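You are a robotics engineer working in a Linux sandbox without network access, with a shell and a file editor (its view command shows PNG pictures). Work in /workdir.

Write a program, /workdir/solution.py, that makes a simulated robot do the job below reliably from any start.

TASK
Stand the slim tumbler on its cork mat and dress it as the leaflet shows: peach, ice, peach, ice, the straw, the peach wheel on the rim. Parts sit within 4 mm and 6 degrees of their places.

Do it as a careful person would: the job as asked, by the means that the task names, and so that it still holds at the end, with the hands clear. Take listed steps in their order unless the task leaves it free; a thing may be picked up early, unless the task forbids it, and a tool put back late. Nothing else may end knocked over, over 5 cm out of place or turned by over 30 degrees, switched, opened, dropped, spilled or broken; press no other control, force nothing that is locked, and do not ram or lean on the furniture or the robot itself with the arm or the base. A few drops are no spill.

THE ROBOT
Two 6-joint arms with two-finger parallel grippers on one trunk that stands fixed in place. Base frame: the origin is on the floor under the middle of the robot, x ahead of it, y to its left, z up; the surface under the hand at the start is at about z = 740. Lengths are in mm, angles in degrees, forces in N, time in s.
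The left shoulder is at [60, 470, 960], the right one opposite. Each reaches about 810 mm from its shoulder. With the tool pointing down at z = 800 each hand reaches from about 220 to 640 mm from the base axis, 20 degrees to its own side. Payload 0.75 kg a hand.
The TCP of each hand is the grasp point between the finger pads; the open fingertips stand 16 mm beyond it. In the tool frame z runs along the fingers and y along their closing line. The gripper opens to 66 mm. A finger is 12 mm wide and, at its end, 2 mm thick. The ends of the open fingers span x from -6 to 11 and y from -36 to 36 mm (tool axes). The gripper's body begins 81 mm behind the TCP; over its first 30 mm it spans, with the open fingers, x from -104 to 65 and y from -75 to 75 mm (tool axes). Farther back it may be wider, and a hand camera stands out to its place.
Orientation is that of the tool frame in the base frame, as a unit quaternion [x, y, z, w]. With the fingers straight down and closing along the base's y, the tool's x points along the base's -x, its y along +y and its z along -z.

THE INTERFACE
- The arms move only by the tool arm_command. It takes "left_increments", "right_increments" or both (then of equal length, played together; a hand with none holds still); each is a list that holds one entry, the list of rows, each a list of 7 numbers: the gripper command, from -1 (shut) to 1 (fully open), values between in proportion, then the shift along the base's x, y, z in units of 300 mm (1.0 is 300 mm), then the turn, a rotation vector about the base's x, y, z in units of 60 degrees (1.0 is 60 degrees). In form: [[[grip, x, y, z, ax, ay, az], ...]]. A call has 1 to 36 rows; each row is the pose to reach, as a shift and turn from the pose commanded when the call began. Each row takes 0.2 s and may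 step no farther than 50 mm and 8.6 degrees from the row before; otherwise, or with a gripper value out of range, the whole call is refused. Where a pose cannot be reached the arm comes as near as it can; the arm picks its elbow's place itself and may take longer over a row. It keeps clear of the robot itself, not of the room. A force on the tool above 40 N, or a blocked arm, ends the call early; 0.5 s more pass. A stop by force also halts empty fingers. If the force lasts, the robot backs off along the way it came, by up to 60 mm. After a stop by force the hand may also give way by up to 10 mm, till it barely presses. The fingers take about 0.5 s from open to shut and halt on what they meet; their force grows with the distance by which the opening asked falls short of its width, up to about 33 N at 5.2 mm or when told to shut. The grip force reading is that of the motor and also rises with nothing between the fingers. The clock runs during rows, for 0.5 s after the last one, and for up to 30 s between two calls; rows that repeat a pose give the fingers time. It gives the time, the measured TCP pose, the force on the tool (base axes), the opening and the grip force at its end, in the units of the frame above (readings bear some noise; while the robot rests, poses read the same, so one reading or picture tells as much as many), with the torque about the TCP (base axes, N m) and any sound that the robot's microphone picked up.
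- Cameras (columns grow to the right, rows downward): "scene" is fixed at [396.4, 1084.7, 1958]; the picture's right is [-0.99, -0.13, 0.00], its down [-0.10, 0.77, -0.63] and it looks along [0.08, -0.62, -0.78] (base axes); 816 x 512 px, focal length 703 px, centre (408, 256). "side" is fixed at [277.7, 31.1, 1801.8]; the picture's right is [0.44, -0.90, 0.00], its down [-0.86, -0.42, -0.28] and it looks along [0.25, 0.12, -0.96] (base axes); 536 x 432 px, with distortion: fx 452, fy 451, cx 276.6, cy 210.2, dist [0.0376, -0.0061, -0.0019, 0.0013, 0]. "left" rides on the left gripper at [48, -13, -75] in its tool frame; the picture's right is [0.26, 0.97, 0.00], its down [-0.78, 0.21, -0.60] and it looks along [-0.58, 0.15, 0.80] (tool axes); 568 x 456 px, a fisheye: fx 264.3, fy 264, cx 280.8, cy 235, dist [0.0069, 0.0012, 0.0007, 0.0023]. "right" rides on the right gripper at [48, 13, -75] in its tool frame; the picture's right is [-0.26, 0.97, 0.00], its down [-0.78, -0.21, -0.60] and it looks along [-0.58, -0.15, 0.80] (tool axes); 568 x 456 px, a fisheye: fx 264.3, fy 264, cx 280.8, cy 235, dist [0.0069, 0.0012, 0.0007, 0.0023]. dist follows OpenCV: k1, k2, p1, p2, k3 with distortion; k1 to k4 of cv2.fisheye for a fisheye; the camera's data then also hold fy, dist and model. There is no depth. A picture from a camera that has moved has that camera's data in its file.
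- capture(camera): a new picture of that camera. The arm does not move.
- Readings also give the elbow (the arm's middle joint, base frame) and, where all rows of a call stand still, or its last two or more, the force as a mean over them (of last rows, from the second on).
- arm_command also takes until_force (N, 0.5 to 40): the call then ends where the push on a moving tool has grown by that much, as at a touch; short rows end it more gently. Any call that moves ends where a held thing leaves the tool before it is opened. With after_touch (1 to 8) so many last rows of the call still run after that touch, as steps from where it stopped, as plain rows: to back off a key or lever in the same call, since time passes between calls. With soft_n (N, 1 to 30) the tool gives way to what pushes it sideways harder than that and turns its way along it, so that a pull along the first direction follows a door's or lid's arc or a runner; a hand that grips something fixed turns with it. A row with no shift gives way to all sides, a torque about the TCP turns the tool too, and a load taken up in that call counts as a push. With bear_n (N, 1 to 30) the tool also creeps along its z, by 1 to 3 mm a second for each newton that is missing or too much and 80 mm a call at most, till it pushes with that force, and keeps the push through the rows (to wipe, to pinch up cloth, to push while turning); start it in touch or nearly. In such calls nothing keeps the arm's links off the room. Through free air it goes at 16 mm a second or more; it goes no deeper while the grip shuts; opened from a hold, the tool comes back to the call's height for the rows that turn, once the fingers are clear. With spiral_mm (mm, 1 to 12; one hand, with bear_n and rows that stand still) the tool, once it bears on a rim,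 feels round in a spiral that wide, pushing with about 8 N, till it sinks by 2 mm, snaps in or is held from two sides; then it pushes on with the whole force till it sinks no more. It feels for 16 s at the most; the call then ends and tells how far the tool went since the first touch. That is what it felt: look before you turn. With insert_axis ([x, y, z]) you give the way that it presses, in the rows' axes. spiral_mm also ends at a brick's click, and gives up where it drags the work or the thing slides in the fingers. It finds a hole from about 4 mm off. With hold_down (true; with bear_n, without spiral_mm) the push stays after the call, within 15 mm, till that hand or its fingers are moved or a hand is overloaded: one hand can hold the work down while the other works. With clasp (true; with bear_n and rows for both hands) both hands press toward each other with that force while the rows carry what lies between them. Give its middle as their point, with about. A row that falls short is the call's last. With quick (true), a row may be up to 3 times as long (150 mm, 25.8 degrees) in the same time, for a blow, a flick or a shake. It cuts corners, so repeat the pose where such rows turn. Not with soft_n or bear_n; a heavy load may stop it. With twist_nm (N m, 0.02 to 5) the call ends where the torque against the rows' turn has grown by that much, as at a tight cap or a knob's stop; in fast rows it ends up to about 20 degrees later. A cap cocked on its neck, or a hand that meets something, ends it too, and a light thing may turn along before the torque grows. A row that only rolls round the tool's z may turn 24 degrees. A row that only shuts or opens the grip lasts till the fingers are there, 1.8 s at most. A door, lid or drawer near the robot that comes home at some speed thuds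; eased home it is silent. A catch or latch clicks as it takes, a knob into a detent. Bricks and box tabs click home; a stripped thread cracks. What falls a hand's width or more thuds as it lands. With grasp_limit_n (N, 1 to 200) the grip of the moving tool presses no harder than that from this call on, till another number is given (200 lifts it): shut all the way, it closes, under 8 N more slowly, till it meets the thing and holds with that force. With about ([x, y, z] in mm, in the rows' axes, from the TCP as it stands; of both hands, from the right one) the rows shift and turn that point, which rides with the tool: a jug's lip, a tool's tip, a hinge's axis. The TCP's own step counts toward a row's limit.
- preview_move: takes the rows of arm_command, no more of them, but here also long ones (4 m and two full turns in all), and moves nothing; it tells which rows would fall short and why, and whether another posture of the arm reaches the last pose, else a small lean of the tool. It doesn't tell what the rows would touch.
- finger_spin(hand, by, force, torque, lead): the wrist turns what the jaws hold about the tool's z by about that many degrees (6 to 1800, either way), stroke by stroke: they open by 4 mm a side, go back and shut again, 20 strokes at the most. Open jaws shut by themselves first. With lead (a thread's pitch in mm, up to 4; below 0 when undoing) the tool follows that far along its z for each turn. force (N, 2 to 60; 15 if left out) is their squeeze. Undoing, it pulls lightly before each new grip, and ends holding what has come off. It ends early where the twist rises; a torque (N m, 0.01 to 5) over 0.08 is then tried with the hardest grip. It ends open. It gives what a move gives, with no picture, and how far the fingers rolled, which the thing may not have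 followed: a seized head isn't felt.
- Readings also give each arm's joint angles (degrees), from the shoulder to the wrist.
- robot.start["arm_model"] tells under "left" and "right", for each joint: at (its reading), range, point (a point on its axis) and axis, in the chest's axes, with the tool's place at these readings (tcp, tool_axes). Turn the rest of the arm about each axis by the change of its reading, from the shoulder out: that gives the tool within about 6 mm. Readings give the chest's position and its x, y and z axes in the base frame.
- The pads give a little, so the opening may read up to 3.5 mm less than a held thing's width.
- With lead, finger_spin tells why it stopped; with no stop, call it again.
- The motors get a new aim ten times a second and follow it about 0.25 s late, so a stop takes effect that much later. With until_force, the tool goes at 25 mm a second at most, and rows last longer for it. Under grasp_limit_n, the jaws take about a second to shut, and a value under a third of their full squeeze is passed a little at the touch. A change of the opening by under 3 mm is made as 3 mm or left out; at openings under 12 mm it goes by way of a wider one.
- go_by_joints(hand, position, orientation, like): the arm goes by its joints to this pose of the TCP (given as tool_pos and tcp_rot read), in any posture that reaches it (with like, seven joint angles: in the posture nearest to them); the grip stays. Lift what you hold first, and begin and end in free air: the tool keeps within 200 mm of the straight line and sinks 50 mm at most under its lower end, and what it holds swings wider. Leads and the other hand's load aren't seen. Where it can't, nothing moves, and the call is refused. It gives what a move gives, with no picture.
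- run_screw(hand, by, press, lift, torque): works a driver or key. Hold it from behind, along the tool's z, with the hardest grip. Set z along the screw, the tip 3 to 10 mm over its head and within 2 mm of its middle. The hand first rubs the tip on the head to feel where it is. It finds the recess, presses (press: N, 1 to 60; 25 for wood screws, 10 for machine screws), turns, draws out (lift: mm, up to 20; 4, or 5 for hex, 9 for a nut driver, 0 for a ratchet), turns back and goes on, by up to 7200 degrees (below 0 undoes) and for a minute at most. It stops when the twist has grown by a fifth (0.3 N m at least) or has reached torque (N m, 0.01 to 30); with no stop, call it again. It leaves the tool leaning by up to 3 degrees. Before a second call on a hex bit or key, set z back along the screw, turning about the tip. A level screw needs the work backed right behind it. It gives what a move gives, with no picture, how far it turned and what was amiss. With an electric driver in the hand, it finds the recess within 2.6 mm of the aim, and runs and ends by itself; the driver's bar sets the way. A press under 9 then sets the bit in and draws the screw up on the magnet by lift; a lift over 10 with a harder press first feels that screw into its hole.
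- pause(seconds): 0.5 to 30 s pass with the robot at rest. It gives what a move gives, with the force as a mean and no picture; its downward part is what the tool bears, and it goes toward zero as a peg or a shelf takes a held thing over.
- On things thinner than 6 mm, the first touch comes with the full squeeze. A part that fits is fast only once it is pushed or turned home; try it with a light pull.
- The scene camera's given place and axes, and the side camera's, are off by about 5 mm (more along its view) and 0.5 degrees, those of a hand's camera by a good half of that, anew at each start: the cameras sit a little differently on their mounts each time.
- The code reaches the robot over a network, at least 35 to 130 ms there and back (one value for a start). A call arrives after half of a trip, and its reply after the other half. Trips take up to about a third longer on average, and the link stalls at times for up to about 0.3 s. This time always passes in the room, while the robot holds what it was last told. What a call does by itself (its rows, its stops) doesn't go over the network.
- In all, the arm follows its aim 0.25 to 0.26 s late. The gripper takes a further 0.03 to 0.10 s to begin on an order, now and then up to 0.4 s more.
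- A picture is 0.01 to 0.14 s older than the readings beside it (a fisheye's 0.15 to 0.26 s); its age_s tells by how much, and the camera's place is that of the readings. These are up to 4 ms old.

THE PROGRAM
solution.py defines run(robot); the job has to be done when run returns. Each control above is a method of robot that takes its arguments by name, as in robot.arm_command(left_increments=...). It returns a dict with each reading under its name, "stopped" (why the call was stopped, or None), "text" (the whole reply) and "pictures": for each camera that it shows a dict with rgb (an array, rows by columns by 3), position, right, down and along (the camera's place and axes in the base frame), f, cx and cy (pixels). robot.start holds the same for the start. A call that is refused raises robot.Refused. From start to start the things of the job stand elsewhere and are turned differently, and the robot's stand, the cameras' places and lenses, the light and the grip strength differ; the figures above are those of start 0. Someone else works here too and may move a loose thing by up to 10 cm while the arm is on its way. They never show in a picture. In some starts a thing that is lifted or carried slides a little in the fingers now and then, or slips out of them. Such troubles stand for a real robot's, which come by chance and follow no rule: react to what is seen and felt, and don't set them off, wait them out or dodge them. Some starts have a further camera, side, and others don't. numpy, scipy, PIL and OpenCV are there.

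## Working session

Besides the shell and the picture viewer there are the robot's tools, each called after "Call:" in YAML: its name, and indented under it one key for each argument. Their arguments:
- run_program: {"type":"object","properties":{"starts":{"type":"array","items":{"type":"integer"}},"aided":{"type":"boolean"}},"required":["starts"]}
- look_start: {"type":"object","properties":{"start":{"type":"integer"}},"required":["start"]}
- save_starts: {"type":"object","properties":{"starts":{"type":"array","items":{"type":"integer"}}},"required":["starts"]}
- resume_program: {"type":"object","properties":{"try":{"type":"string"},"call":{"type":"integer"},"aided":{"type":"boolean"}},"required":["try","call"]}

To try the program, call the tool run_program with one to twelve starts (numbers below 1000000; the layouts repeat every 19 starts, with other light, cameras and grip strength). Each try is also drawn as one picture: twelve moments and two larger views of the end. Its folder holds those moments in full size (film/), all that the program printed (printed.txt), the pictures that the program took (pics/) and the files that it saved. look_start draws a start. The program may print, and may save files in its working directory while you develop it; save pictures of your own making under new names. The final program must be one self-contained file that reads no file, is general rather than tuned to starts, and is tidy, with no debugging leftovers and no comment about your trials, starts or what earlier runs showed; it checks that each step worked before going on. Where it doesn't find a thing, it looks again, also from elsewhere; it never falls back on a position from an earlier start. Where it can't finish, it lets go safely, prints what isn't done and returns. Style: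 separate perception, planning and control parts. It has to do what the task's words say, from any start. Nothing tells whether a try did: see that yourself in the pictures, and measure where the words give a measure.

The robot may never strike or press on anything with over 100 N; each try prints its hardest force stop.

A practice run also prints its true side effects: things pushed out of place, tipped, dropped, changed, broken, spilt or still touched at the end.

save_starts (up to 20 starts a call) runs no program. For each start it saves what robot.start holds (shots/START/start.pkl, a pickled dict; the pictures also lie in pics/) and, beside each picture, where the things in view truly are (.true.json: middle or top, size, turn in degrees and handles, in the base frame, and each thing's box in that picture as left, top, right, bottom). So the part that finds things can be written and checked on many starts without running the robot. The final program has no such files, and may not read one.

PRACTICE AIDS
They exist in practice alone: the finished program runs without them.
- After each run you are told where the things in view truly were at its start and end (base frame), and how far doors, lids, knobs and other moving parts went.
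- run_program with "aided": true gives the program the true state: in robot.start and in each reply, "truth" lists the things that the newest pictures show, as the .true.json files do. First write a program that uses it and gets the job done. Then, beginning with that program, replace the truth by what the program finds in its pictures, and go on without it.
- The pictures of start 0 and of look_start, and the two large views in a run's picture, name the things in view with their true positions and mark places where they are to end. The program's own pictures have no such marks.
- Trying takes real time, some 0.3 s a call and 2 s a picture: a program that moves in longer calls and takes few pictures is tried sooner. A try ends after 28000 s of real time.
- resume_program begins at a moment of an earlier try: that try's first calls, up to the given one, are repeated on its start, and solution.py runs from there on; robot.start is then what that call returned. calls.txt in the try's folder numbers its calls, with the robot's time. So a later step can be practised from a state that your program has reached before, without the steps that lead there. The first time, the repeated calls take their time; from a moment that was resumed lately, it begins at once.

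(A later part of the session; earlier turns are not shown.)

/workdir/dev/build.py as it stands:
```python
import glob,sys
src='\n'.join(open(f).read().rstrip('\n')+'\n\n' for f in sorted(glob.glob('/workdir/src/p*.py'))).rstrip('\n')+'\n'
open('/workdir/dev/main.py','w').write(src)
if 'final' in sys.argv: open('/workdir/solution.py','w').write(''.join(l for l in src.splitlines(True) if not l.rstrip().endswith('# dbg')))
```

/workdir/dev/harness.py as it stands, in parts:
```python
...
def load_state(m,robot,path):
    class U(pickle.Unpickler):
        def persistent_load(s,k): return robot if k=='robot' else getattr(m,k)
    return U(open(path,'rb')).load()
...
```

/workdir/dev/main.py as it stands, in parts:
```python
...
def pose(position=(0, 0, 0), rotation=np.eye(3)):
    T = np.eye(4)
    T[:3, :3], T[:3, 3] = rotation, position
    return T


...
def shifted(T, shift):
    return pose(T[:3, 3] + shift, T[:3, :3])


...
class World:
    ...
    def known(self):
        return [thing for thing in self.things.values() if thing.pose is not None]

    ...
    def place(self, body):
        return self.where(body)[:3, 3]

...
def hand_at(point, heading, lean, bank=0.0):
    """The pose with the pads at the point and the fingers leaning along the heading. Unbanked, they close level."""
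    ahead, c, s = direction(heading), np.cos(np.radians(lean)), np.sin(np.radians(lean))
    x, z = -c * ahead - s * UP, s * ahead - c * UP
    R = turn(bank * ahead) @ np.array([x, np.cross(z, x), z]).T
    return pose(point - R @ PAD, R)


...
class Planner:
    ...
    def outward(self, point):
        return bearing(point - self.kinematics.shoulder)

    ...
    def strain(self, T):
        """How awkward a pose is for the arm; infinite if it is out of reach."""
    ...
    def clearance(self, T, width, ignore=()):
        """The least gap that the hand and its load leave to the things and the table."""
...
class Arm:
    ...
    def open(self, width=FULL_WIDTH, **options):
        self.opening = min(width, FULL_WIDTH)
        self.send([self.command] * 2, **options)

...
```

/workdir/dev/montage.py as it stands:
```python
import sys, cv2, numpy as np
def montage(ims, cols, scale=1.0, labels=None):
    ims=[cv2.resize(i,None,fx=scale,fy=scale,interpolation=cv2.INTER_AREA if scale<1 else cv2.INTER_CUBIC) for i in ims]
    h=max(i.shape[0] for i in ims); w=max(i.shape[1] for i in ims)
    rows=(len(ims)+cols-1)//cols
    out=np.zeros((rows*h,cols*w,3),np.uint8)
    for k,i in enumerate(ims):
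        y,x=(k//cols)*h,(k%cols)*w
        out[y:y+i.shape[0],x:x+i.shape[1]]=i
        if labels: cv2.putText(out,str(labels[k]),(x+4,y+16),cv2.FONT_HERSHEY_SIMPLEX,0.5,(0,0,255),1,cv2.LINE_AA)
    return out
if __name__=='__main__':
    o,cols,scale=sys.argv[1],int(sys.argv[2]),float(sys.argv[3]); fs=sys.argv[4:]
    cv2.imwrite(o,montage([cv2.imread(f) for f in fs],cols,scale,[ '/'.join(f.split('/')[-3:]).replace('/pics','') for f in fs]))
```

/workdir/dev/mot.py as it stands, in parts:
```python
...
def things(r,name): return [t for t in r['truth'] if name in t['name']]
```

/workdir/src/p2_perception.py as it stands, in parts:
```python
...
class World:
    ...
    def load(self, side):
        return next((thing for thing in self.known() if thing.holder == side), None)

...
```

View /workdir/tmp/a.png

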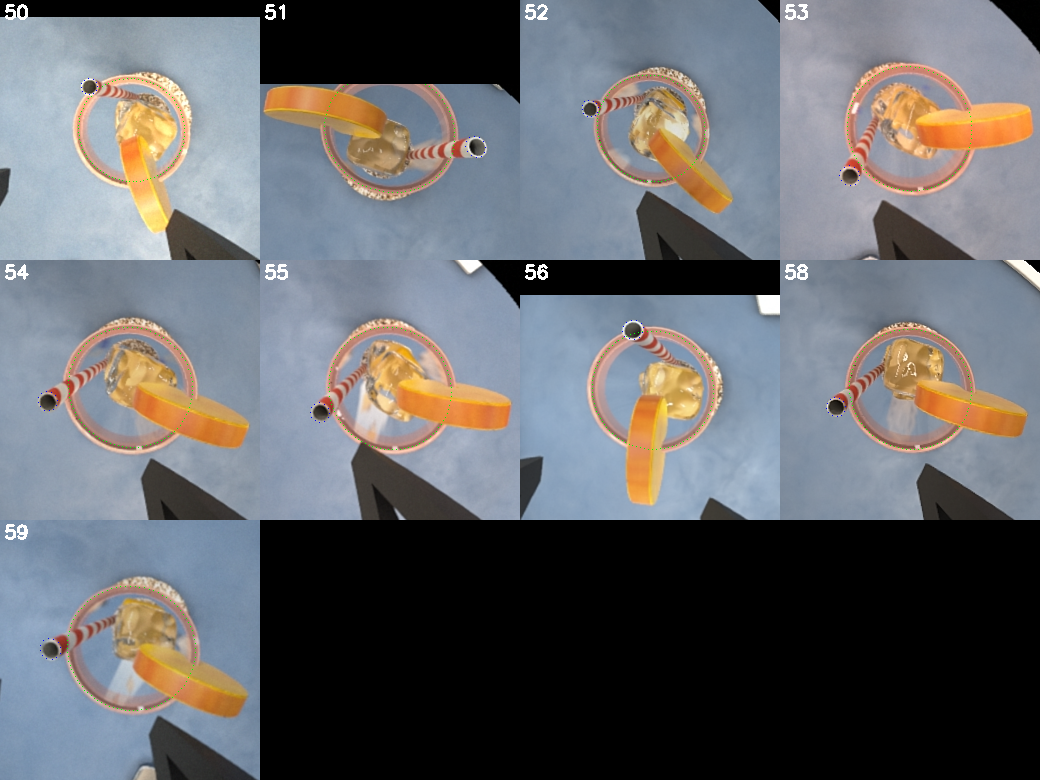

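View /workdir/runs/071_start57/film.png

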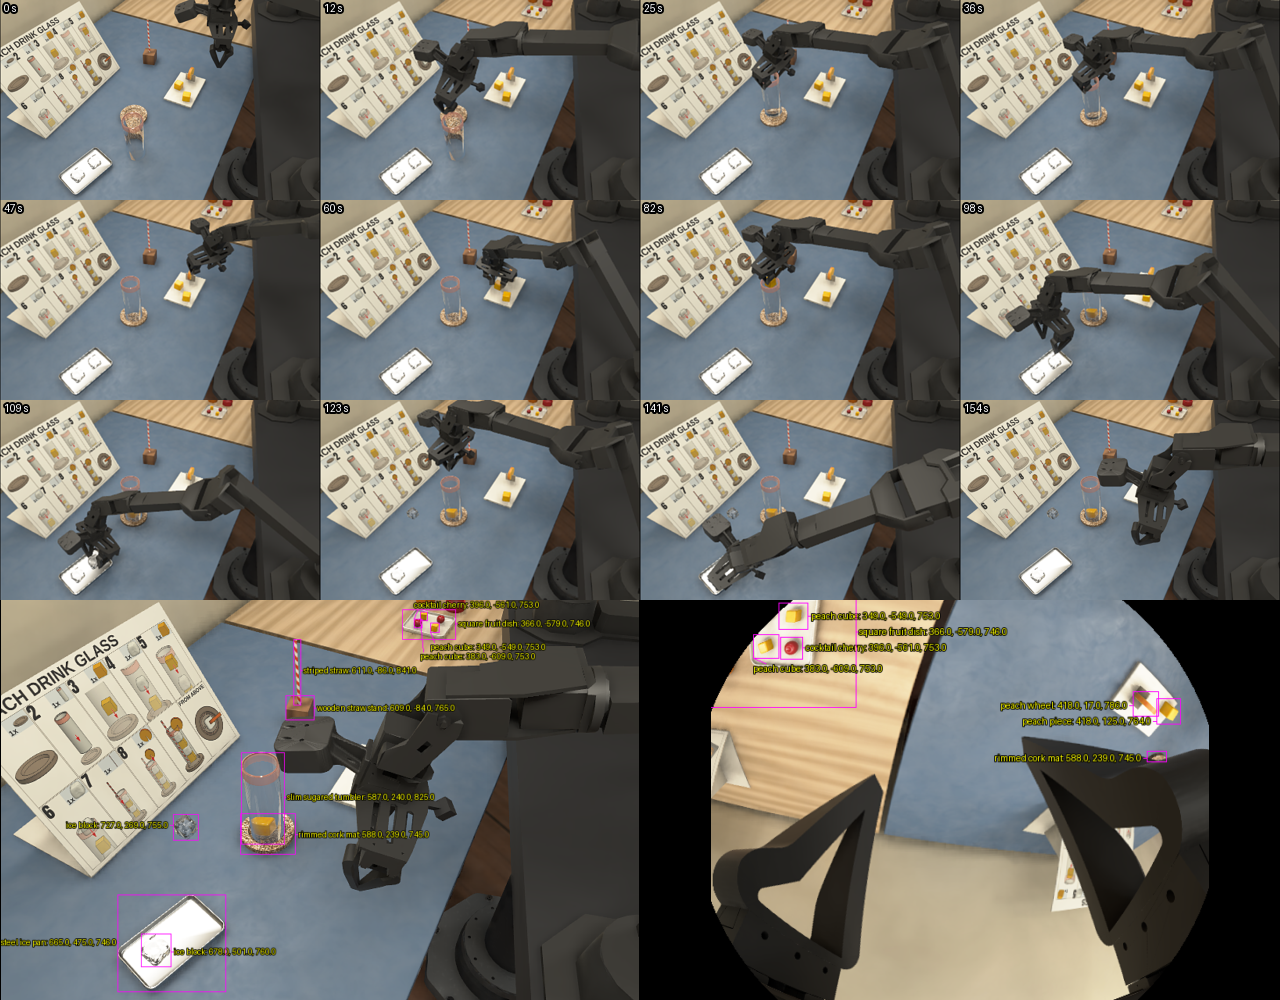

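```bash
cd /workdir && cat dev/opp.py && cat dev/stub.py && cat dev/res.sh && cat runs/071_start57/calls.txt | tail -30 && sed -n 1,166p src/p1_geometry.py
```

```text
import sys,json,glob,itertools,numpy as np
sys.path.insert(0,'/workdir/dev'); import main as m, harness
m.print=lambda *a,**k:None
st=sorted(glob.glob('/workdir/runs/065_start37/state_*.pkl'),key=lambda f:int(f.split('_')[-1][:-4]))[6]
job=harness.load_state(m,None,st); W=job.world; plan=job.left.plan
def setp(t,T): t.pose=T
for s in (0,1,3,6,8,9):
    tr={t['name']:t for t in json.load(open(f'/workdir/shots/{s}/pics/000_scene.true.json'))['things']}
    c=np.array(tr['rimmed cork mat']['centre'])*[1,1,0]
    setp(job.mat,m.pose(c+751*m.UP)); setp(job.glass,m.pose(c+905*m.UP))
    out=plan.outward(c); print('layout',s,'distance',round(m.length((c-plan.kinematics.shoulder)[:2])))
    for ask in range(-180,180,15):
        side=out+ask; setp(job.straw,m.pose(c+854*m.UP-21*m.direction(side))); row=[]
        for lean in range(0,55,5):
            best=np.inf
            for flip in(0,180):
                T=m.holding(m.inverse(m.hand_at(12*m.UP,0,lean)),m.pose(c+27.3*m.direction(side)+909*m.UP),side+flip)
                cost=max(plan.strain(T),plan.strain(m.shifted(T,45*m.UP)))
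                if cost<np.inf:
                    gap=min(plan.clearance(m.shifted(T,dz*m.UP),22,[job.glass,job.wheel]) for dz in(0,22,45))
                    cost+=np.inf if gap<2 else 2*max(12-gap,0)
                best=min(best,cost)
            row.append(best)
        if s in(0,8) : print('  %5d'%ask,' '.join('%4.0f'%r if r<99 else '   -' for r in row))
        elif min(row)>9: print('  %5d best %.0f'%(ask,min(row)))
import sys; sys.path.insert(0,'/workdir/dev')
import harness
def run(robot): harness.run(robot,harness.with_states)
#!/bin/bash
# res.sh RUNFOLDER CALL FIRST [LAST]
cat > /workdir/solution.py <<F
import sys; sys.path.insert(0,'/workdir/dev')
import harness
def run(robot): harness.run(robot,harness.resumer('/workdir/runs/$1/state_$2.pkl',$3,${4:-99}))
F
85 103.7 s capture
86 105.4 s arm_command
87 106.4 s arm_command
88 107.3 s arm_command
89 108.3 s arm_command
90 109.2 s arm_command
91 110.2 s arm_command
92 111.1 s arm_command
93 111.2 s capture
94 112.2 s arm_command
95 114.6 s arm_command
96 115.5 s arm_command
97 116.9 s arm_command
98 116.9 s capture
99 122.8 s arm_command
100 122.9 s capture
101 124.2 s arm_command
102 128.9 s arm_command
103 128.9 s capture
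104 133.3 s arm_command
105 133.3 s capture
106 136.5 s arm_command
107 136.5 s capture
108 140.8 s arm_command
109 140.9 s capture
110 145.5 s arm_command
111 145.6 s capture
112 148.9 s arm_command
113 152.9 s arm_command
114 153.8 s arm_command
"""Dresses the peach drink glass: tumbler on its mat, peach, ice, peach, ice, straw, wheel.

Perception fits the outlines of the things to the pictures. One Kalman filter holds their
poses together with the errors of the cameras and of the arms' readings. Planning picks
hand poses that are in reach and clear of the things. Control drives the soft arms to
such poses. The job runs the steps, checks each one and repeats what went wrong.

Lengths are in mm and angles in degrees. A pose is a 4x4 matrix. A twist is a small shift
and a small turn about the pose's own origin.
"""
import itertools
from collections import defaultdict
from contextlib import suppress
from dataclasses import dataclass, replace
from functools import lru_cache, partial

import cv2
import numpy as np
from scipy.ndimage import map_coordinates
from scipy.spatial.transform import Rotation


class Trouble(Exception):
    """A step did not work out."""


# ======================================================================================
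# Geometry
# ======================================================================================

TABLE = 740.0
UP = np.array([0.0, 0.0, 1.0])
SIDES = ("left", "right")


def unit(v):
    v = np.asarray(v, float)
    return v / np.maximum(np.linalg.norm(v, axis=-1, keepdims=True), 1e-12)


def length(v):
    return float(np.linalg.norm(v))


def wrapped(angle, period=360.0):
    return (angle + period / 2) % period - period / 2


def bearing(v):
    return float(np.degrees(np.arctan2(v[1], v[0])))


def direction(heading):
    return np.array([np.cos(np.radians(heading)), np.sin(np.radians(heading)), 0.0])


def angle_between(a, b):
    return float(np.degrees(np.arccos(np.clip(unit(a) @ unit(b), -1, 1))))


def turn(vector):
    return cv2.Rodrigues(np.radians(np.asarray(vector, float)))[0]


def turn_onto(a, b):
    """The smallest rotation that brings direction a onto direction b."""
    return turn(unit(np.cross(a, b)) * angle_between(a, b))


def from_axes(axes):
    u, _, vt = np.linalg.svd(np.array(axes, float).T)
    return u @ vt


def pose(position=(0, 0, 0), rotation=np.eye(3)):
    T = np.eye(4)
    T[:3, :3], T[:3, 3] = rotation, position
    return T


def inverse(T):
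    return pose(-T[:3, :3].T @ T[:3, 3], T[:3, :3].T)


def placed(T, points):
    return np.asarray(points, float) @ T[:3, :3].T + T[:3, 3]


def shifted(T, shift):
    return pose(T[:3, 3] + shift, T[:3, :3])


def swung(T, pivot, vector):
    R = turn(vector)
    return pose(pivot - R @ pivot, R) @ T


def nudged(T, twist):
    return pose(T[:3, 3] + twist[:3], turn(twist[3:]) @ T[:3, :3])


def twist_between(A, B):
    spin = Rotation.from_matrix(B[:3, :3] @ A[:3, :3].T).as_rotvec(degrees=True)
    return np.r_[B[:3, 3] - A[:3, 3], spin]


def twists_at(offset, twists):
    """Twists (as columns) of a rigid body, told about a point that lies offset away."""
    swing = np.cross(np.radians(twists[3:].T), offset).T
    return np.vstack([twists[:3] + swing, twists[3:]])


def ring(radius, z, count=48):
    return np.array([radius * direction(a) + z * UP for a in np.arange(count) * 360 / count])


def rounded_rectangle(a, b, radius, z):
    corners = [(1, 1), (-1, 1), (-1, -1), (1, -1)]
    return np.array([[sx * (a / 2 - radius), sy * (b / 2 - radius), z] + radius * direction(90 * k + s)
                     for k, (sx, sy) in enumerate(corners) for s in np.linspace(0, 90, 5)])


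def rounded_cube(side, radius):
    layers = []
    for sign, slope in itertools.product((-1, 1), np.radians([0, 30, 60, 90])):
        inset = radius * (1 - np.cos(slope))
        z = sign * (side / 2 - radius * (1 - np.sin(slope)))
        layers.append(rounded_rectangle(side - 2 * inset, side - 2 * inset, radius - inset, z))
    return np.vstack(layers)


class Kinematics:
    """One arm's six joints, from the model that the robot gives."""
    JOINTS = [0, 1, 3, 4, 5, 6]

    def __init__(self, start, side):
        model, chest = start["arm_model"][side], np.array(start["chest position"])
        self.rest = np.array(model["at"])[self.JOINTS]
        self.limits = np.array(model["range"])[self.JOINTS]
        self.points = np.array(model["point"])[self.JOINTS] + chest
        self.axes = unit(np.array(model["axis"])[self.JOINTS])
        self.rest_pose = pose(np.array(model["tcp"]) + chest, from_axes(model["tool_axes"]))
        self.shoulder = self.points[1]

    def forward(self, joints):
        """The tool's pose, its twist per degree of each joint, and the joints' places."""
        T, axes, points = np.eye(4), [], []
        for axis, point, angle in zip(self.axes, self.points, joints - self.rest):
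            axes.append(T[:3, :3] @ axis)
            points.append(placed(T, point))
            R = turn(axis * angle)
            T = T @ pose(point - R @ point, R)
        T, axes, points = T @ self.rest_pose, np.array(axes), np.array(points)
        return T, np.vstack([np.radians(np.cross(axes, T[:3, 3] - points)).T, axes.T]), points

    def solve(self, goal, joints):
        """The joints nearest to the given ones that bring the tool to the goal."""
        joints = np.array(joints, float)
        for _ in range(40):
            T, J, _ = self.forward(joints)
            step = np.linalg.solve(J.T @ J + 1e-4 * np.eye(6), J.T @ twist_between(T, goal))
            joints += step * min(1.0, 15 / max(abs(step).max(), 1e-9))
            if abs(step).max() < 1e-3:
                break
        return joints
```

```bash
cd /workdir && python - <<'E'
import json,glob
for s in range(19):
    f=f'shots/{s}/pics/000_scene.true.json'
    try: tr=json.load(open(f))['things']
    except Exception as e: print(s,e); continue
    if s==0:
        for t in tr: print({k:v for k,v in t.items() if k!='box'})
    print(s,[(t['name'][:8],t.get('centre'),t.get('size'),t.get('turn')) for t in tr if 'leaf' in t['name'] or 'card' in t['name']])
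E
cat dev/harness.py; sed -n 1,140p src/p2_perception.py
```

```text
{'name': 'rimmed cork mat', 'centre': [588.0, 239.0, 745.0], 'size': [96.0, 96.0, 11.0], 'yaw': -75.0, 'tilt': 0, 'foot_top_z': [740.0, 751.0]}
{'name': 'slim sugared tumbler', 'centre': [538.0, 382.0, 820.0], 'size': [58.0, 58.0, 160.0], 'yaw': -92.0, 'tilt': 0, 'foot_top_z': [740.0, 900.0]}
{'name': 'peach piece', 'centre': [418.0, 125.0, 764.0], 'size': [29.0, 29.0, 29.0], 'yaw': -91.0, 'tilt': 0, 'foot_top_z': [750.0, 779.0]}
{'name': 'ice block', 'centre': [678.0, 501.0, 760.0], 'size': [34.0, 33.0, 34.0], 'yaw': -112.0, 'tilt': 7, 'foot_top_z': [740.0, 780.0]}
{'name': 'peach piece', 'centre': [456.0, 69.0, 764.0], 'size': [29.0, 29.0, 29.0], 'yaw': -111.0, 'tilt': 0, 'foot_top_z': [750.0, 779.0]}
{'name': 'ice block', 'centre': [647.0, 450.0, 760.0], 'size': [34.0, 33.0, 34.0], 'yaw': -126.0, 'tilt': 7, 'foot_top_z': [740.0, 780.0]}
{'name': 'peach wheel', 'centre': [418.0, 17.0, 786.0], 'size': [50.0, 10.0, 50.0], 'yaw': -103.0, 'tilt': 0, 'foot_top_z': [761.0, 811.0]}
{'name': 'striped straw', 'centre': [611.0, -86.0, 841.0], 'size': [6.0, 6.0, 190.0], 'yaw': -90.0, 'tilt': 2, 'foot_top_z': [746.0, 936.0]}
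{'name': 'garnish board', 'centre': [430.0, 65.0, 761.0], 'size': [170.0, 110.0, 42.0], 'yaw': -103.0, 'tilt': 0, 'foot_top_z': [740.0, 782.0]}
0 []
1 []
2 []
3 []
4 []
5 []
6 []
7 []
8 []
9 []
10 []
11 []
12 []
13 []
14 []
15 []
16 []
17 []
18 []
import sys, pickle, shutil, traceback, time, numpy as np, builtins
np.set_printoptions(precision=1,suppress=True,linewidth=190)
QUIET=False
class Stop(BaseException): pass
class Rec:
    def __init__(s,robot): s.r=robot; s.start=robot.start; s.Refused=robot.Refused; s.log=[]
    def __getattr__(s,name):
        def call(**kw):
            try: rep=getattr(s.r,name)(**kw)
            except s.Refused as e: s.log.append((name,kw,('refused',str(e)))); raise
            s.log.append((name,kw,rep))
            if rep.get('stopped'): print('  STOP',rep['stopped'])
            return rep
        return call
def run(robot,entry=None):
    shutil.copy('/workdir/dev/main.py','main_used.py')
    import main
    r=Rec(robot); pr=builtins.print; t0=time.process_time()
    dbg=open('dbg.txt','w')
    def p(*a,**k):
        pr(f'[{len(r.log)}]',*a,file=dbg,flush=True)
        if not QUIET and str(a[0]).startswith(('Try','Not','slid')): pr(f'[{len(r.log)}]',*a,**k)
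    main.print=p
    try: (entry or main.run)(r)
    except Stop: pass
    except Exception: traceback.print_exc(limit=-3,file=sys.stdout)
    finally:
        pr('calls',len(r.log),'pics',sum(l[0]=='capture' for l in r.log),'cpu',round(time.process_time()-t0))
        pickle.dump((r.start,r.log),open('log.pkl','wb'))

KINDS='MAT GLASS BOARD PAN STAND PEACH ICE WHEEL STRAW'.split()
def save_state(m,job,path):
    class P(pickle.Pickler):
        def persistent_id(s,o):
            if o is job.robot: return 'robot'
            if isinstance(o,m.Kind):
                for k in KINDS:
                    if o is getattr(m,k): return k
    pic=job.eyes.picture; job.eyes.picture=None
    P(open(path,'wb')).dump(job); job.eyes.picture=pic
def load_state(m,robot,path):
    class U(pickle.Unpickler):
        def persistent_load(s,k): return robot if k=='robot' else getattr(m,k)
    return U(open(path,'rb')).load()
def with_states(r):
    import main as m
    orig=m.Job.complete
    def complete(job,step):
        ok=orig(job,step); save_state(m,job,f'state_{len(r.log)}.pkl'); return ok
    m.Job.complete=complete
    try: m.run(r)
    finally: m.Job.complete=orig
def resumer(path,first,last=99,prep=None):
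    def entry(r):
        import main as m
        job=load_state(m,r,path); open('resume.txt','w').write(repr((path,first,last)))
        steps=job.steps; job.steps=lambda:steps()[first:last]
        if prep: prep(m,job)
        orig=m.Job.complete
        def complete(j,step):
            ok=orig(j,step); s=j.__dict__.pop('steps'); save_state(m,j,f'state_{len(r.log)}.pkl'); j.steps=s; return ok
        m.Job.complete=complete
        try: job.run()
        finally: m.Job.complete=orig
    return entry
# ======================================================================================
# The things
# ======================================================================================

GLASS_RADIUS, GLASS_BORE, GLASS_HEIGHT, GLASS_DEPTH = 29.0, 26.0, 160.0, 146.0
RIM_RADIUS, MAT_RECESS = 27.3, 6.0
STRAW_RADIUS, STRAW_LENGTH = 3.0, 190.0
STRAW_TIP = -STRAW_LENGTH / 2 * UP
STRIPE_PITCH = 19.0
WHEEL_RADIUS, WHEEL_THICKNESS, WHEEL_SLIT = 25.0, 10.0, 21.0
PEACH_SIDE, ICE_SIDE = 27.5, 33.0


@dataclass(eq=False)
class Kind:
    """What a thing looks like: a convex shape that stands out in one colour channel."""
    shape: np.ndarray
    channel: str
    level: float            # the channel's usual step at the outline
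    height: float = 0.0     # of its origin over what it stands on
    period: float = 0.0     # the turn about its z after which it looks the same; 0 if round
    radius: float = 0.0     # of the blob that it makes, seen from above
    tall: bool = False      # whether it may hide other things
    share: float = 1.0      # the part of the outline that shows in the channel
    lumps: float = 0.1      # how far the true outline strays from the shape
    faint: float = 0.35     # the contrast under which the thing is taken to be missing
    bulk: np.ndarray = None     # points all over it, where the shape alone won't do

    def __post_init__(self):
        self.bulk = self.shape if self.bulk is None else self.bulk


MAT = Kind(np.vstack([ring(46.9, -11), ring(48.7, -1.5), ring(47.3, 0)]), "warm", 35, 11, 0, 48)
GLASS = Kind(np.vstack([ring(r, z) for r, z in [(29.6, -18.2), (30, -2.2), (29.4, -0.6), (27.8, 0)]]),
             "salmon", 27, GLASS_HEIGHT, 0, 29, True, faint=0.17,
             bulk=np.vstack([ring(GLASS_RADIUS, z, 24) for z in np.linspace(-GLASS_HEIGHT, 0, 9)]))
FOOT = Kind(np.vstack([ring(GLASS_RADIUS, z - GLASS_HEIGHT) for z in (0, 35)]), "cool", 35)  # the glass's, on the mat
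BOARD = Kind(np.vstack([rounded_rectangle(169.3, 109.3, 3, z) for z in (-10, 0)]), "warm", 35, 10, 180, 66)
PAN = Kind(np.vstack([rounded_rectangle(142, 91.5, 12, -0.7), rounded_rectangle(120, 70, 11, -12)]),
           "warm", 25, 12, 180, 55)
PAN_FLOOR = rounded_rectangle(120, 70, 10, -10)
STAND = Kind(rounded_cube(50, 1), "warm", 35, 25, 90, 30, True)
PEACH = Kind(rounded_cube(PEACH_SIDE, 2.2), "yellow", 70, 14.4, 90, 17, True)
ICE = Kind(rounded_cube(ICE_SIDE, 6), "rough", 60, 17.5, 90, 19, True, lumps=0.5)
WHEEL = Kind(np.vstack([ring(WHEEL_RADIUS, s * WHEEL_THICKNESS / 2)[:, [0, 2, 1]] for s in (-1, 1)]),
             "yellow", 70, 36, 180, 17, True)
STRAW = Kind(np.vstack([ring(STRAW_RADIUS, s * STRAW_LENGTH / 2, 12) for s in (-1, 1)]), "pink", 55, 101, 0, 3, True,
             share=0.5, bulk=np.vstack([ring(STRAW_RADIUS, z * STRAW_LENGTH, 4) for z in np.linspace(-0.5, 0.5, 39)]))
STRAW_END = replace(STRAW, shape=np.vstack([ring(STRAW_RADIUS, STRAW_LENGTH / 2 - z, 12) for z in (0, 65)]))

PAD = np.array([3.0, 0.0, 12.0])    # where the fingers touch what they hold, in the tool frame
# Cuts through a finger in the tool frame: z, then the spans of x and of y beyond half the opening.
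FINGER_CUTS = [(16.35, (-1.94, 7.95), (0.0, 1.7)), (-14, (-12.7, 14.05), (2.9, 14.9)),
               (-36, (-21, 22), (4.5, 27)), (-62, (-30, 31), (3, 44)), (-82, (-30, 31), (3, 44))]


def finger_part(width, sign, part):
    return np.array([[x, sign * (width / 2 + y), z]
                     for z, xs, ys in FINGER_CUTS[part:part + 2] for x in xs for y in ys])


# ======================================================================================
# Perception: pictures
# ======================================================================================

class Picture:
    """One picture with its lens, its colours balanced on the blue table."""
    TABLE_COLOUR = np.array([125.0, 143.0, 163.0], np.float32)
    FISHEYE_FIELD = 63.0

    def __init__(self, camera, data):
        self.camera, self.data = camera, data
        self.fisheye = data.get("model") == "fisheye"
        self.pose = pose(data["position"], from_axes([data["right"], data["down"], data["along"]]))
        self.rgb = cv2.GaussianBlur(np.asarray(data["rgb"], np.float32), (0, 0), 0.6)
        self.blind = np.zeros(self.rgb.shape[:2], np.uint8)
        if self.fisheye:
            self.blind[:] = 1
            centre = (round(data["cx"]), round(data["cy"]))
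            cv2.circle(self.blind, centre, int(data["f"] * np.radians(self.FISHEYE_FIELD)), 0, -1)
        self.blind[:2], self.blind[-2:], self.blind[:, :2], self.blind[:, -2:] = 1, 1, 1, 1
        white = (np.min(data["rgb"], axis=2) > 250).astype(np.uint8)
        self.glare = cv2.dilate(cv2.erode(white, np.ones((5, 5))), np.ones((9, 9)))
        self.channels = {}

    @property
    def eye(self):
        return self.pose[:3, 3]

    def pixels(self, points):
        x, y, z = np.moveaxis((points - self.eye) @ self.pose[:3, :3], -1, 0)
        k = self.data.get("dist", [0.0] * 5)
        if self.fisheye:
            r = np.hypot(x, y) + 1e-9
            t = np.minimum(np.arctan2(r, z), 1.8)
            scale = t * np.polyval([k[3], k[2], k[1], k[0], 1], t * t) / r
            a, b = x * scale, y * scale
        else:
            a, b = x / np.maximum(z, 1), y / np.maximum(z, 1)
            r2 = np.minimum(a * a + b * b, 2.0)
            scale = np.polyval([k[4], k[1], k[0], 1], r2)
            a, b = (a * scale + 2 * k[2] * a * b + k[3] * (r2 + 2 * a * a),
                    b * scale + 2 * k[3] * a * b + k[2] * (r2 + 2 * b * b))
        f = self.data["f"]
        return np.stack([f * a + self.data["cx"], self.data.get("fy", f) * b + self.data["cy"]], -1)

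    def scale_at(self, point):
        """Pixels per mm at this point."""
        return self.data["f"] / length(point - self.eye)

    def balance(self, gain):
        """Scales the colours to give the table its own. The given gain serves if too little of it shows."""
        grid = np.stack(np.meshgrid(np.arange(380, 760, 8), np.arange(-220, 660, 8), [TABLE]), -1).reshape(-1, 3)
        uv = self.pixels(grid)
        colours = nearest(self.rgb, uv)[nearest(self.blind, uv) == 0]
        colours = colours[colours[:, 2] > max(60, 0.6 * np.median(colours[:, 2]))] if len(colours) else colours
        if len(colours) > 150:
            blueness = colours[:, 2] / (colours[:, 0] + 1)
            gain = self.TABLE_COLOUR / np.median(colours[blueness >= np.quantile(blueness, 0.35)], axis=0)
        self.rgb = self.rgb * gain
        return gain

    def channel(self, name):
        if name not in self.channels:
            r, g, b = np.moveaxis(self.rgb, -1, 0)
            self.channels[name] = {
                "warm": lambda: r - b * self.TABLE_COLOUR[0] / self.TABLE_COLOUR[2],
                "cool": lambda: np.clip(55 - self.channel("warm"), 0, 55),
                "salmon": lambda: np.maximum(r - 1.55 * g + 0.59 * b, 0),
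                "pink": lambda: np.maximum(r - 2 * g + b, 0),
                "yellow": lambda: np.maximum((r + g) / 2 - b, 0),
                "dark": lambda: np.maximum(160 - self.rgb.max(2), 0),
                "rough": lambda: self.roughness((r + g + b) / 3),
            }[name]()
        return self.channels[name]

    def roughness(self, grey):
        """Patches of texture that stand out from the grain. Clear ice shows in no other way."""
        slope = np.hypot(cv2.Sobel(grey, -1, 1, 0), cv2.Sobel(grey, -1, 0, 1)) / 8
        grain = np.quantile(slope[self.blind == 0], 0.3)
```

```bash
cd /workdir && cat dev/leaf.py | head -30; cat dev/topview.py | head -30; ls runs/071_start57/pics | tail; ls shots; ls shots/0/pics
```

```text
import sys,json,cv2,numpy as np
sys.path.insert(0,'/workdir/dev'); import final_066 as S
def rect(f,uv,normal=None,half=45,n=700):
    data=json.load(open(f[:-4]+'.json')); data['rgb']=cv2.imread(f)[:,:,::-1]
    P=S.Picture('left',data)
    a=(np.array(uv)-[data['cx'],data['cy']])/data['f']; t=np.hypot(*a)
    ray=P.pose[:3,:3]@np.array([*(a/t*np.sin(t)),np.cos(t)])
    return P,ray
if __name__=='__main__':
    f='/workdir/runs/004_start1/pics/054_left.png'
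    P,ray=rect(f,(153,107)); print(P.eye,ray)
    z=ray; x=S.unit(np.cross(z,S.UP)); y=np.cross(z,x)
    g=np.linspace(-.22,.22,880); pts=P.eye+100*(z+g[None,:,None]*x+g[:,None,None]*y)
    uv=P.pixels(pts).astype(np.float32)
    im=cv2.remap(cv2.imread(f),uv[...,0],uv[...,1],cv2.INTER_LANCZOS4)
    cv2.imwrite('/workdir/tmp/a.png',im)
"""topview.py run... : true pieces from above, with the straw's estimated line at each measurement"""
from replay import *
import cv2
from montage import montage
ims=[]
for run in sys.argv[1:]:
    est=[]
    def hook(m,r):
        o=m.Eyes.spot_straw_in_glass
        def f(e,s,*a):
            v=o(e,s,*a)
            if v: est.append(m.shifted(s.pose,-e.world.place(e.world.things['glass'])))
            return v
        m.Eyes.spot_straw_in_glass=f
        rel=m.Job.release_straw
        def g(j): est.append(('held',m.shifted(j.where(j.straw),-j.place(j.glass)))); rel(j)
        m.Job.release_straw=g
    m,S,log=play(run,hook=hook); P={}
    for n,kw,r in log:
        for t in (r.get('truth') or []) if n=='capture' else []:
            if 'tumbler' in t['name']: G=np.array(t['centre'])
            if 'straw' in t['name'] and 'stand' not in t['name']: ST=t
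            if t['name'] in('peach piece','ice block') and 'G' in dir() and np.linalg.norm((t['centre']-G)[:2])<15 and t['centre'][2]<880: P[round((t['centre'][2]-773)/30)]=t
    im=np.full((520,520,3),255,np.uint8); px=lambda p:(int(260-p[1]*9),int(260-p[0]*9))
    cv2.circle(im,(260,260),26*9,(0,0,0),1); cols=[(0,140,255),(255,150,0),(0,60,200),(160,0,0)]
    for k,t in sorted(P.items()):
        ice='ice' in t['name']; R=m.rounded_rectangle(*(2*[33 if ice else 27.5]),6 if ice else 2.2,0)@m.turn(t['yaw']*m.UP).T+(t['centre']-G)
        cv2.polylines(im,[np.array([px(p) for p in R])],True,cols[k],1+k//2,cv2.LINE_AA); cv2.putText(im,f"{k} t{t['tilt']}",(5,440+20*k),0,.5,cols[k])
    for i,T in enumerate(est):
        held=isinstance(T,tuple); T=T[1] if held else T; c=(0,160,0) if held else (200,0,200)
122_left.json
122_left.png
125_left.json
125_left.png
127_left.json
127_left.png
130_left.json
130_left.png
132_left.json
132_left.png
0
1
10
11
12
13
14
15
16
17
18
2
3
4
5
6
7
8
9
000_left.json
000_left.png
000_left.true.json
000_right.json
000_right.png
000_right.true.json
000_scene.json
000_scene.png
000_scene.true.json
000_side.json
000_side.png
000_side.true.json
```

View /workdir/start0/pics/000_scene.png

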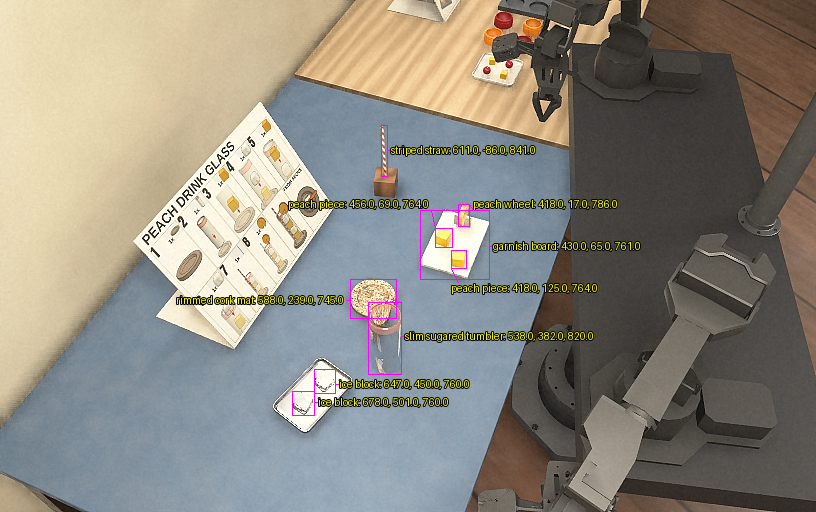

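```bash
cd /workdir && cat > dev/fall.py <<'E'
"""fall.py: which pieces fallen on the table can be grasped"""
import sys,json,glob,itertools,numpy as np,cv2
sys.path.insert(0,'/workdir/dev'); import main as m, harness
m.print=lambda *a,**k:None
d=json.load(open('/workdir/start0/pics/000_scene.json'))
def back(u,v,z=740):
    r=np.array(d['right'])*(u-d['cx'])/d['f']+np.array(d['down'])*(v-d['cy'])/d['f']+np.array(d['along']); p=np.array(d['position'])
    return (p+r*(z-p[2])/r[2]).round()
print('leaflet foot',back(235,348),back(333,203),'rear',back(157,314),'table',back(0,472),back(295,75),back(568,148),back(480,490))
st=sorted(glob.glob('/workdir/runs/065_start37/state_*.pkl'),key=lambda f:int(f.split('_')[-1][:-4]))[2]
job=harness.load_state(m,None,st); W=job.world; plan=job.left.plan
for t in W.known(): print(t.name,W.place(t).round())
piece=W.things['ice 1']; grip=job.PIECE_GRIPS[piece.kind]; raised=grip.width/2-grip.depth
job.mat.pose=m.pose([588,239,751.]); job.glass.pose=m.pose([587,240,905.])
p=np.array([727,269,757.]); out=plan.outward(p); print('out',out)
piece.pose=m.pose(p)
for lean in range(18,80,6):
    row=[]
    for sw in range(-90,91,10):
        T=m.hand_at(p+raised*m.UP,out+sw,lean)
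        s=max(plan.strain(T),plan.strain(m.shifted(T,60*m.UP)))
        g=min(plan.clearance(m.shifted(T,dz*m.UP),48,[piece]) for dz in(0,30,60))
        row.append('   -   ' if s==np.inf else '%3.0f/%3.0f'%(s,g))
    print('%3d'%lean,' '.join(row))
E
python dev/build.py; python dev/fall.py
```

```text
leaflet foot [836. 392. 740.] [718. -25. 740.] rear [1020.  333.  740.] table [1180.  695.  740.] [ 918. -493.  740.] [ 163. -288.  740.] [329. 619. 740.]
mat [579. 237. 751.]
glass [577. 238. 906.]
board [432.  78. 750.]
pan [565. 613. 752.]
stand [ 490. -110.  765.]
peach 2 [404. 132. 765.]
wheel [434.  28. 787.]
out -16.780394095024377
 18    -       -       -       -       -       -       -       -       -       -       -       -       -       -       -       -       -       -       -   
 24    -       -       -       -       -       -       -       -       -       -       -       -       -       -       -       -       -       -       -   
 30    -       -       -       -       -       -       -       -       -       -       -       -       -       -       -       -       -       -       -   
 36    -       -       -       -       -       -       -       -       -       -       -       -       -       -       -       -       -       -       -   
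 42    -       -       -       -       -       -       -       -      5/  0   6/  0   5/  0    -       -       -       -       -       -       -       -   
 48    -       -       -       -       -       -       -      4/  3   8/  0    -      8/  0   4/  0    -       -       -       -       -       -       -   
 54    -       -       -       -       -       -       -      5/  3    -       -       -      5/  0    -       -       -       -       -       -       -   
 60    -       -       -       -       -       -       -      5/ -2  11/ -2    -     11/ -2   5/ -2    -       -       -       -       -       -       -   
 66    -       -       -       -       -       -       -       -      8/-12    -      8/-12    -       -       -       -       -       -       -       -   
 72    -       -       -       -       -       -       -       -       -       -       -       -       -       -       -       -       -       -       -   
 78    -       -       -       -       -       -       -       -       -       -       -       -       -       -       -       -       -       -       -   
```

```bash
cd /workdir && grep -c "" /dev/null; for f in runs/0[4-7]*/printed.txt; do if grep -qE "left the tool|slipped" $f; then echo "== $f"; grep -E "Try|Not" $f | cut -c1-150 | head -5; fi; done; ls runs | wc -l; ls -d runs/0[4-7]* | wc -l
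```

```text
0
== runs/042_start0/printed.txt
== runs/042_start3/printed.txt
== runs/042_start4/printed.txt
== runs/049_start0/printed.txt
== runs/059_start20/printed.txt
[39] Trying again, as the glass is not where it was.
[271] Trying again, as the glass is not where it was.
[436] Trying again, as the glass is not where it was.
[509] Trying again, as the straw has slipped out of the fingers.
== runs/061_start20/printed.txt
[381] Trying again, as the left arm was stopped: stopped in row 1 (left hand): the held thing left the tool; the commanded pose is now the measured on
[553] Trying again, as the glass is not where it was.
[562] Trying again, as the wheel has slipped out of the fingers.
[590] Trying again, as the wheel is not to be found.
[618] Trying again, as the wheel is not to be found.
== runs/061_start32/printed.txt
[332] Trying again, as the left arm was stopped: stopped in row 2 (left hand): the held thing left the tool; the commanded pose is now the measured on
== runs/065_start36/printed.txt
[37] Trying again, as the glass is not in the middle of its mat.
[80] Trying again, as the glass is not in the middle of its mat.
[440] Trying again, as the straw has slipped out of the fingers.
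== runs/071_start57/printed.txt
Trying again, as the left arm was stopped: stopped in row 24 (left hand): the held thing left the tool; the commanded pose is now the measured one.
Trying again, as no pose is in reach and clear.
Trying again, as no pose is in reach and clear.
Trying again, as no pose is in reach and clear.
Trying again, as no pose is in reach and clear.
175
112
```

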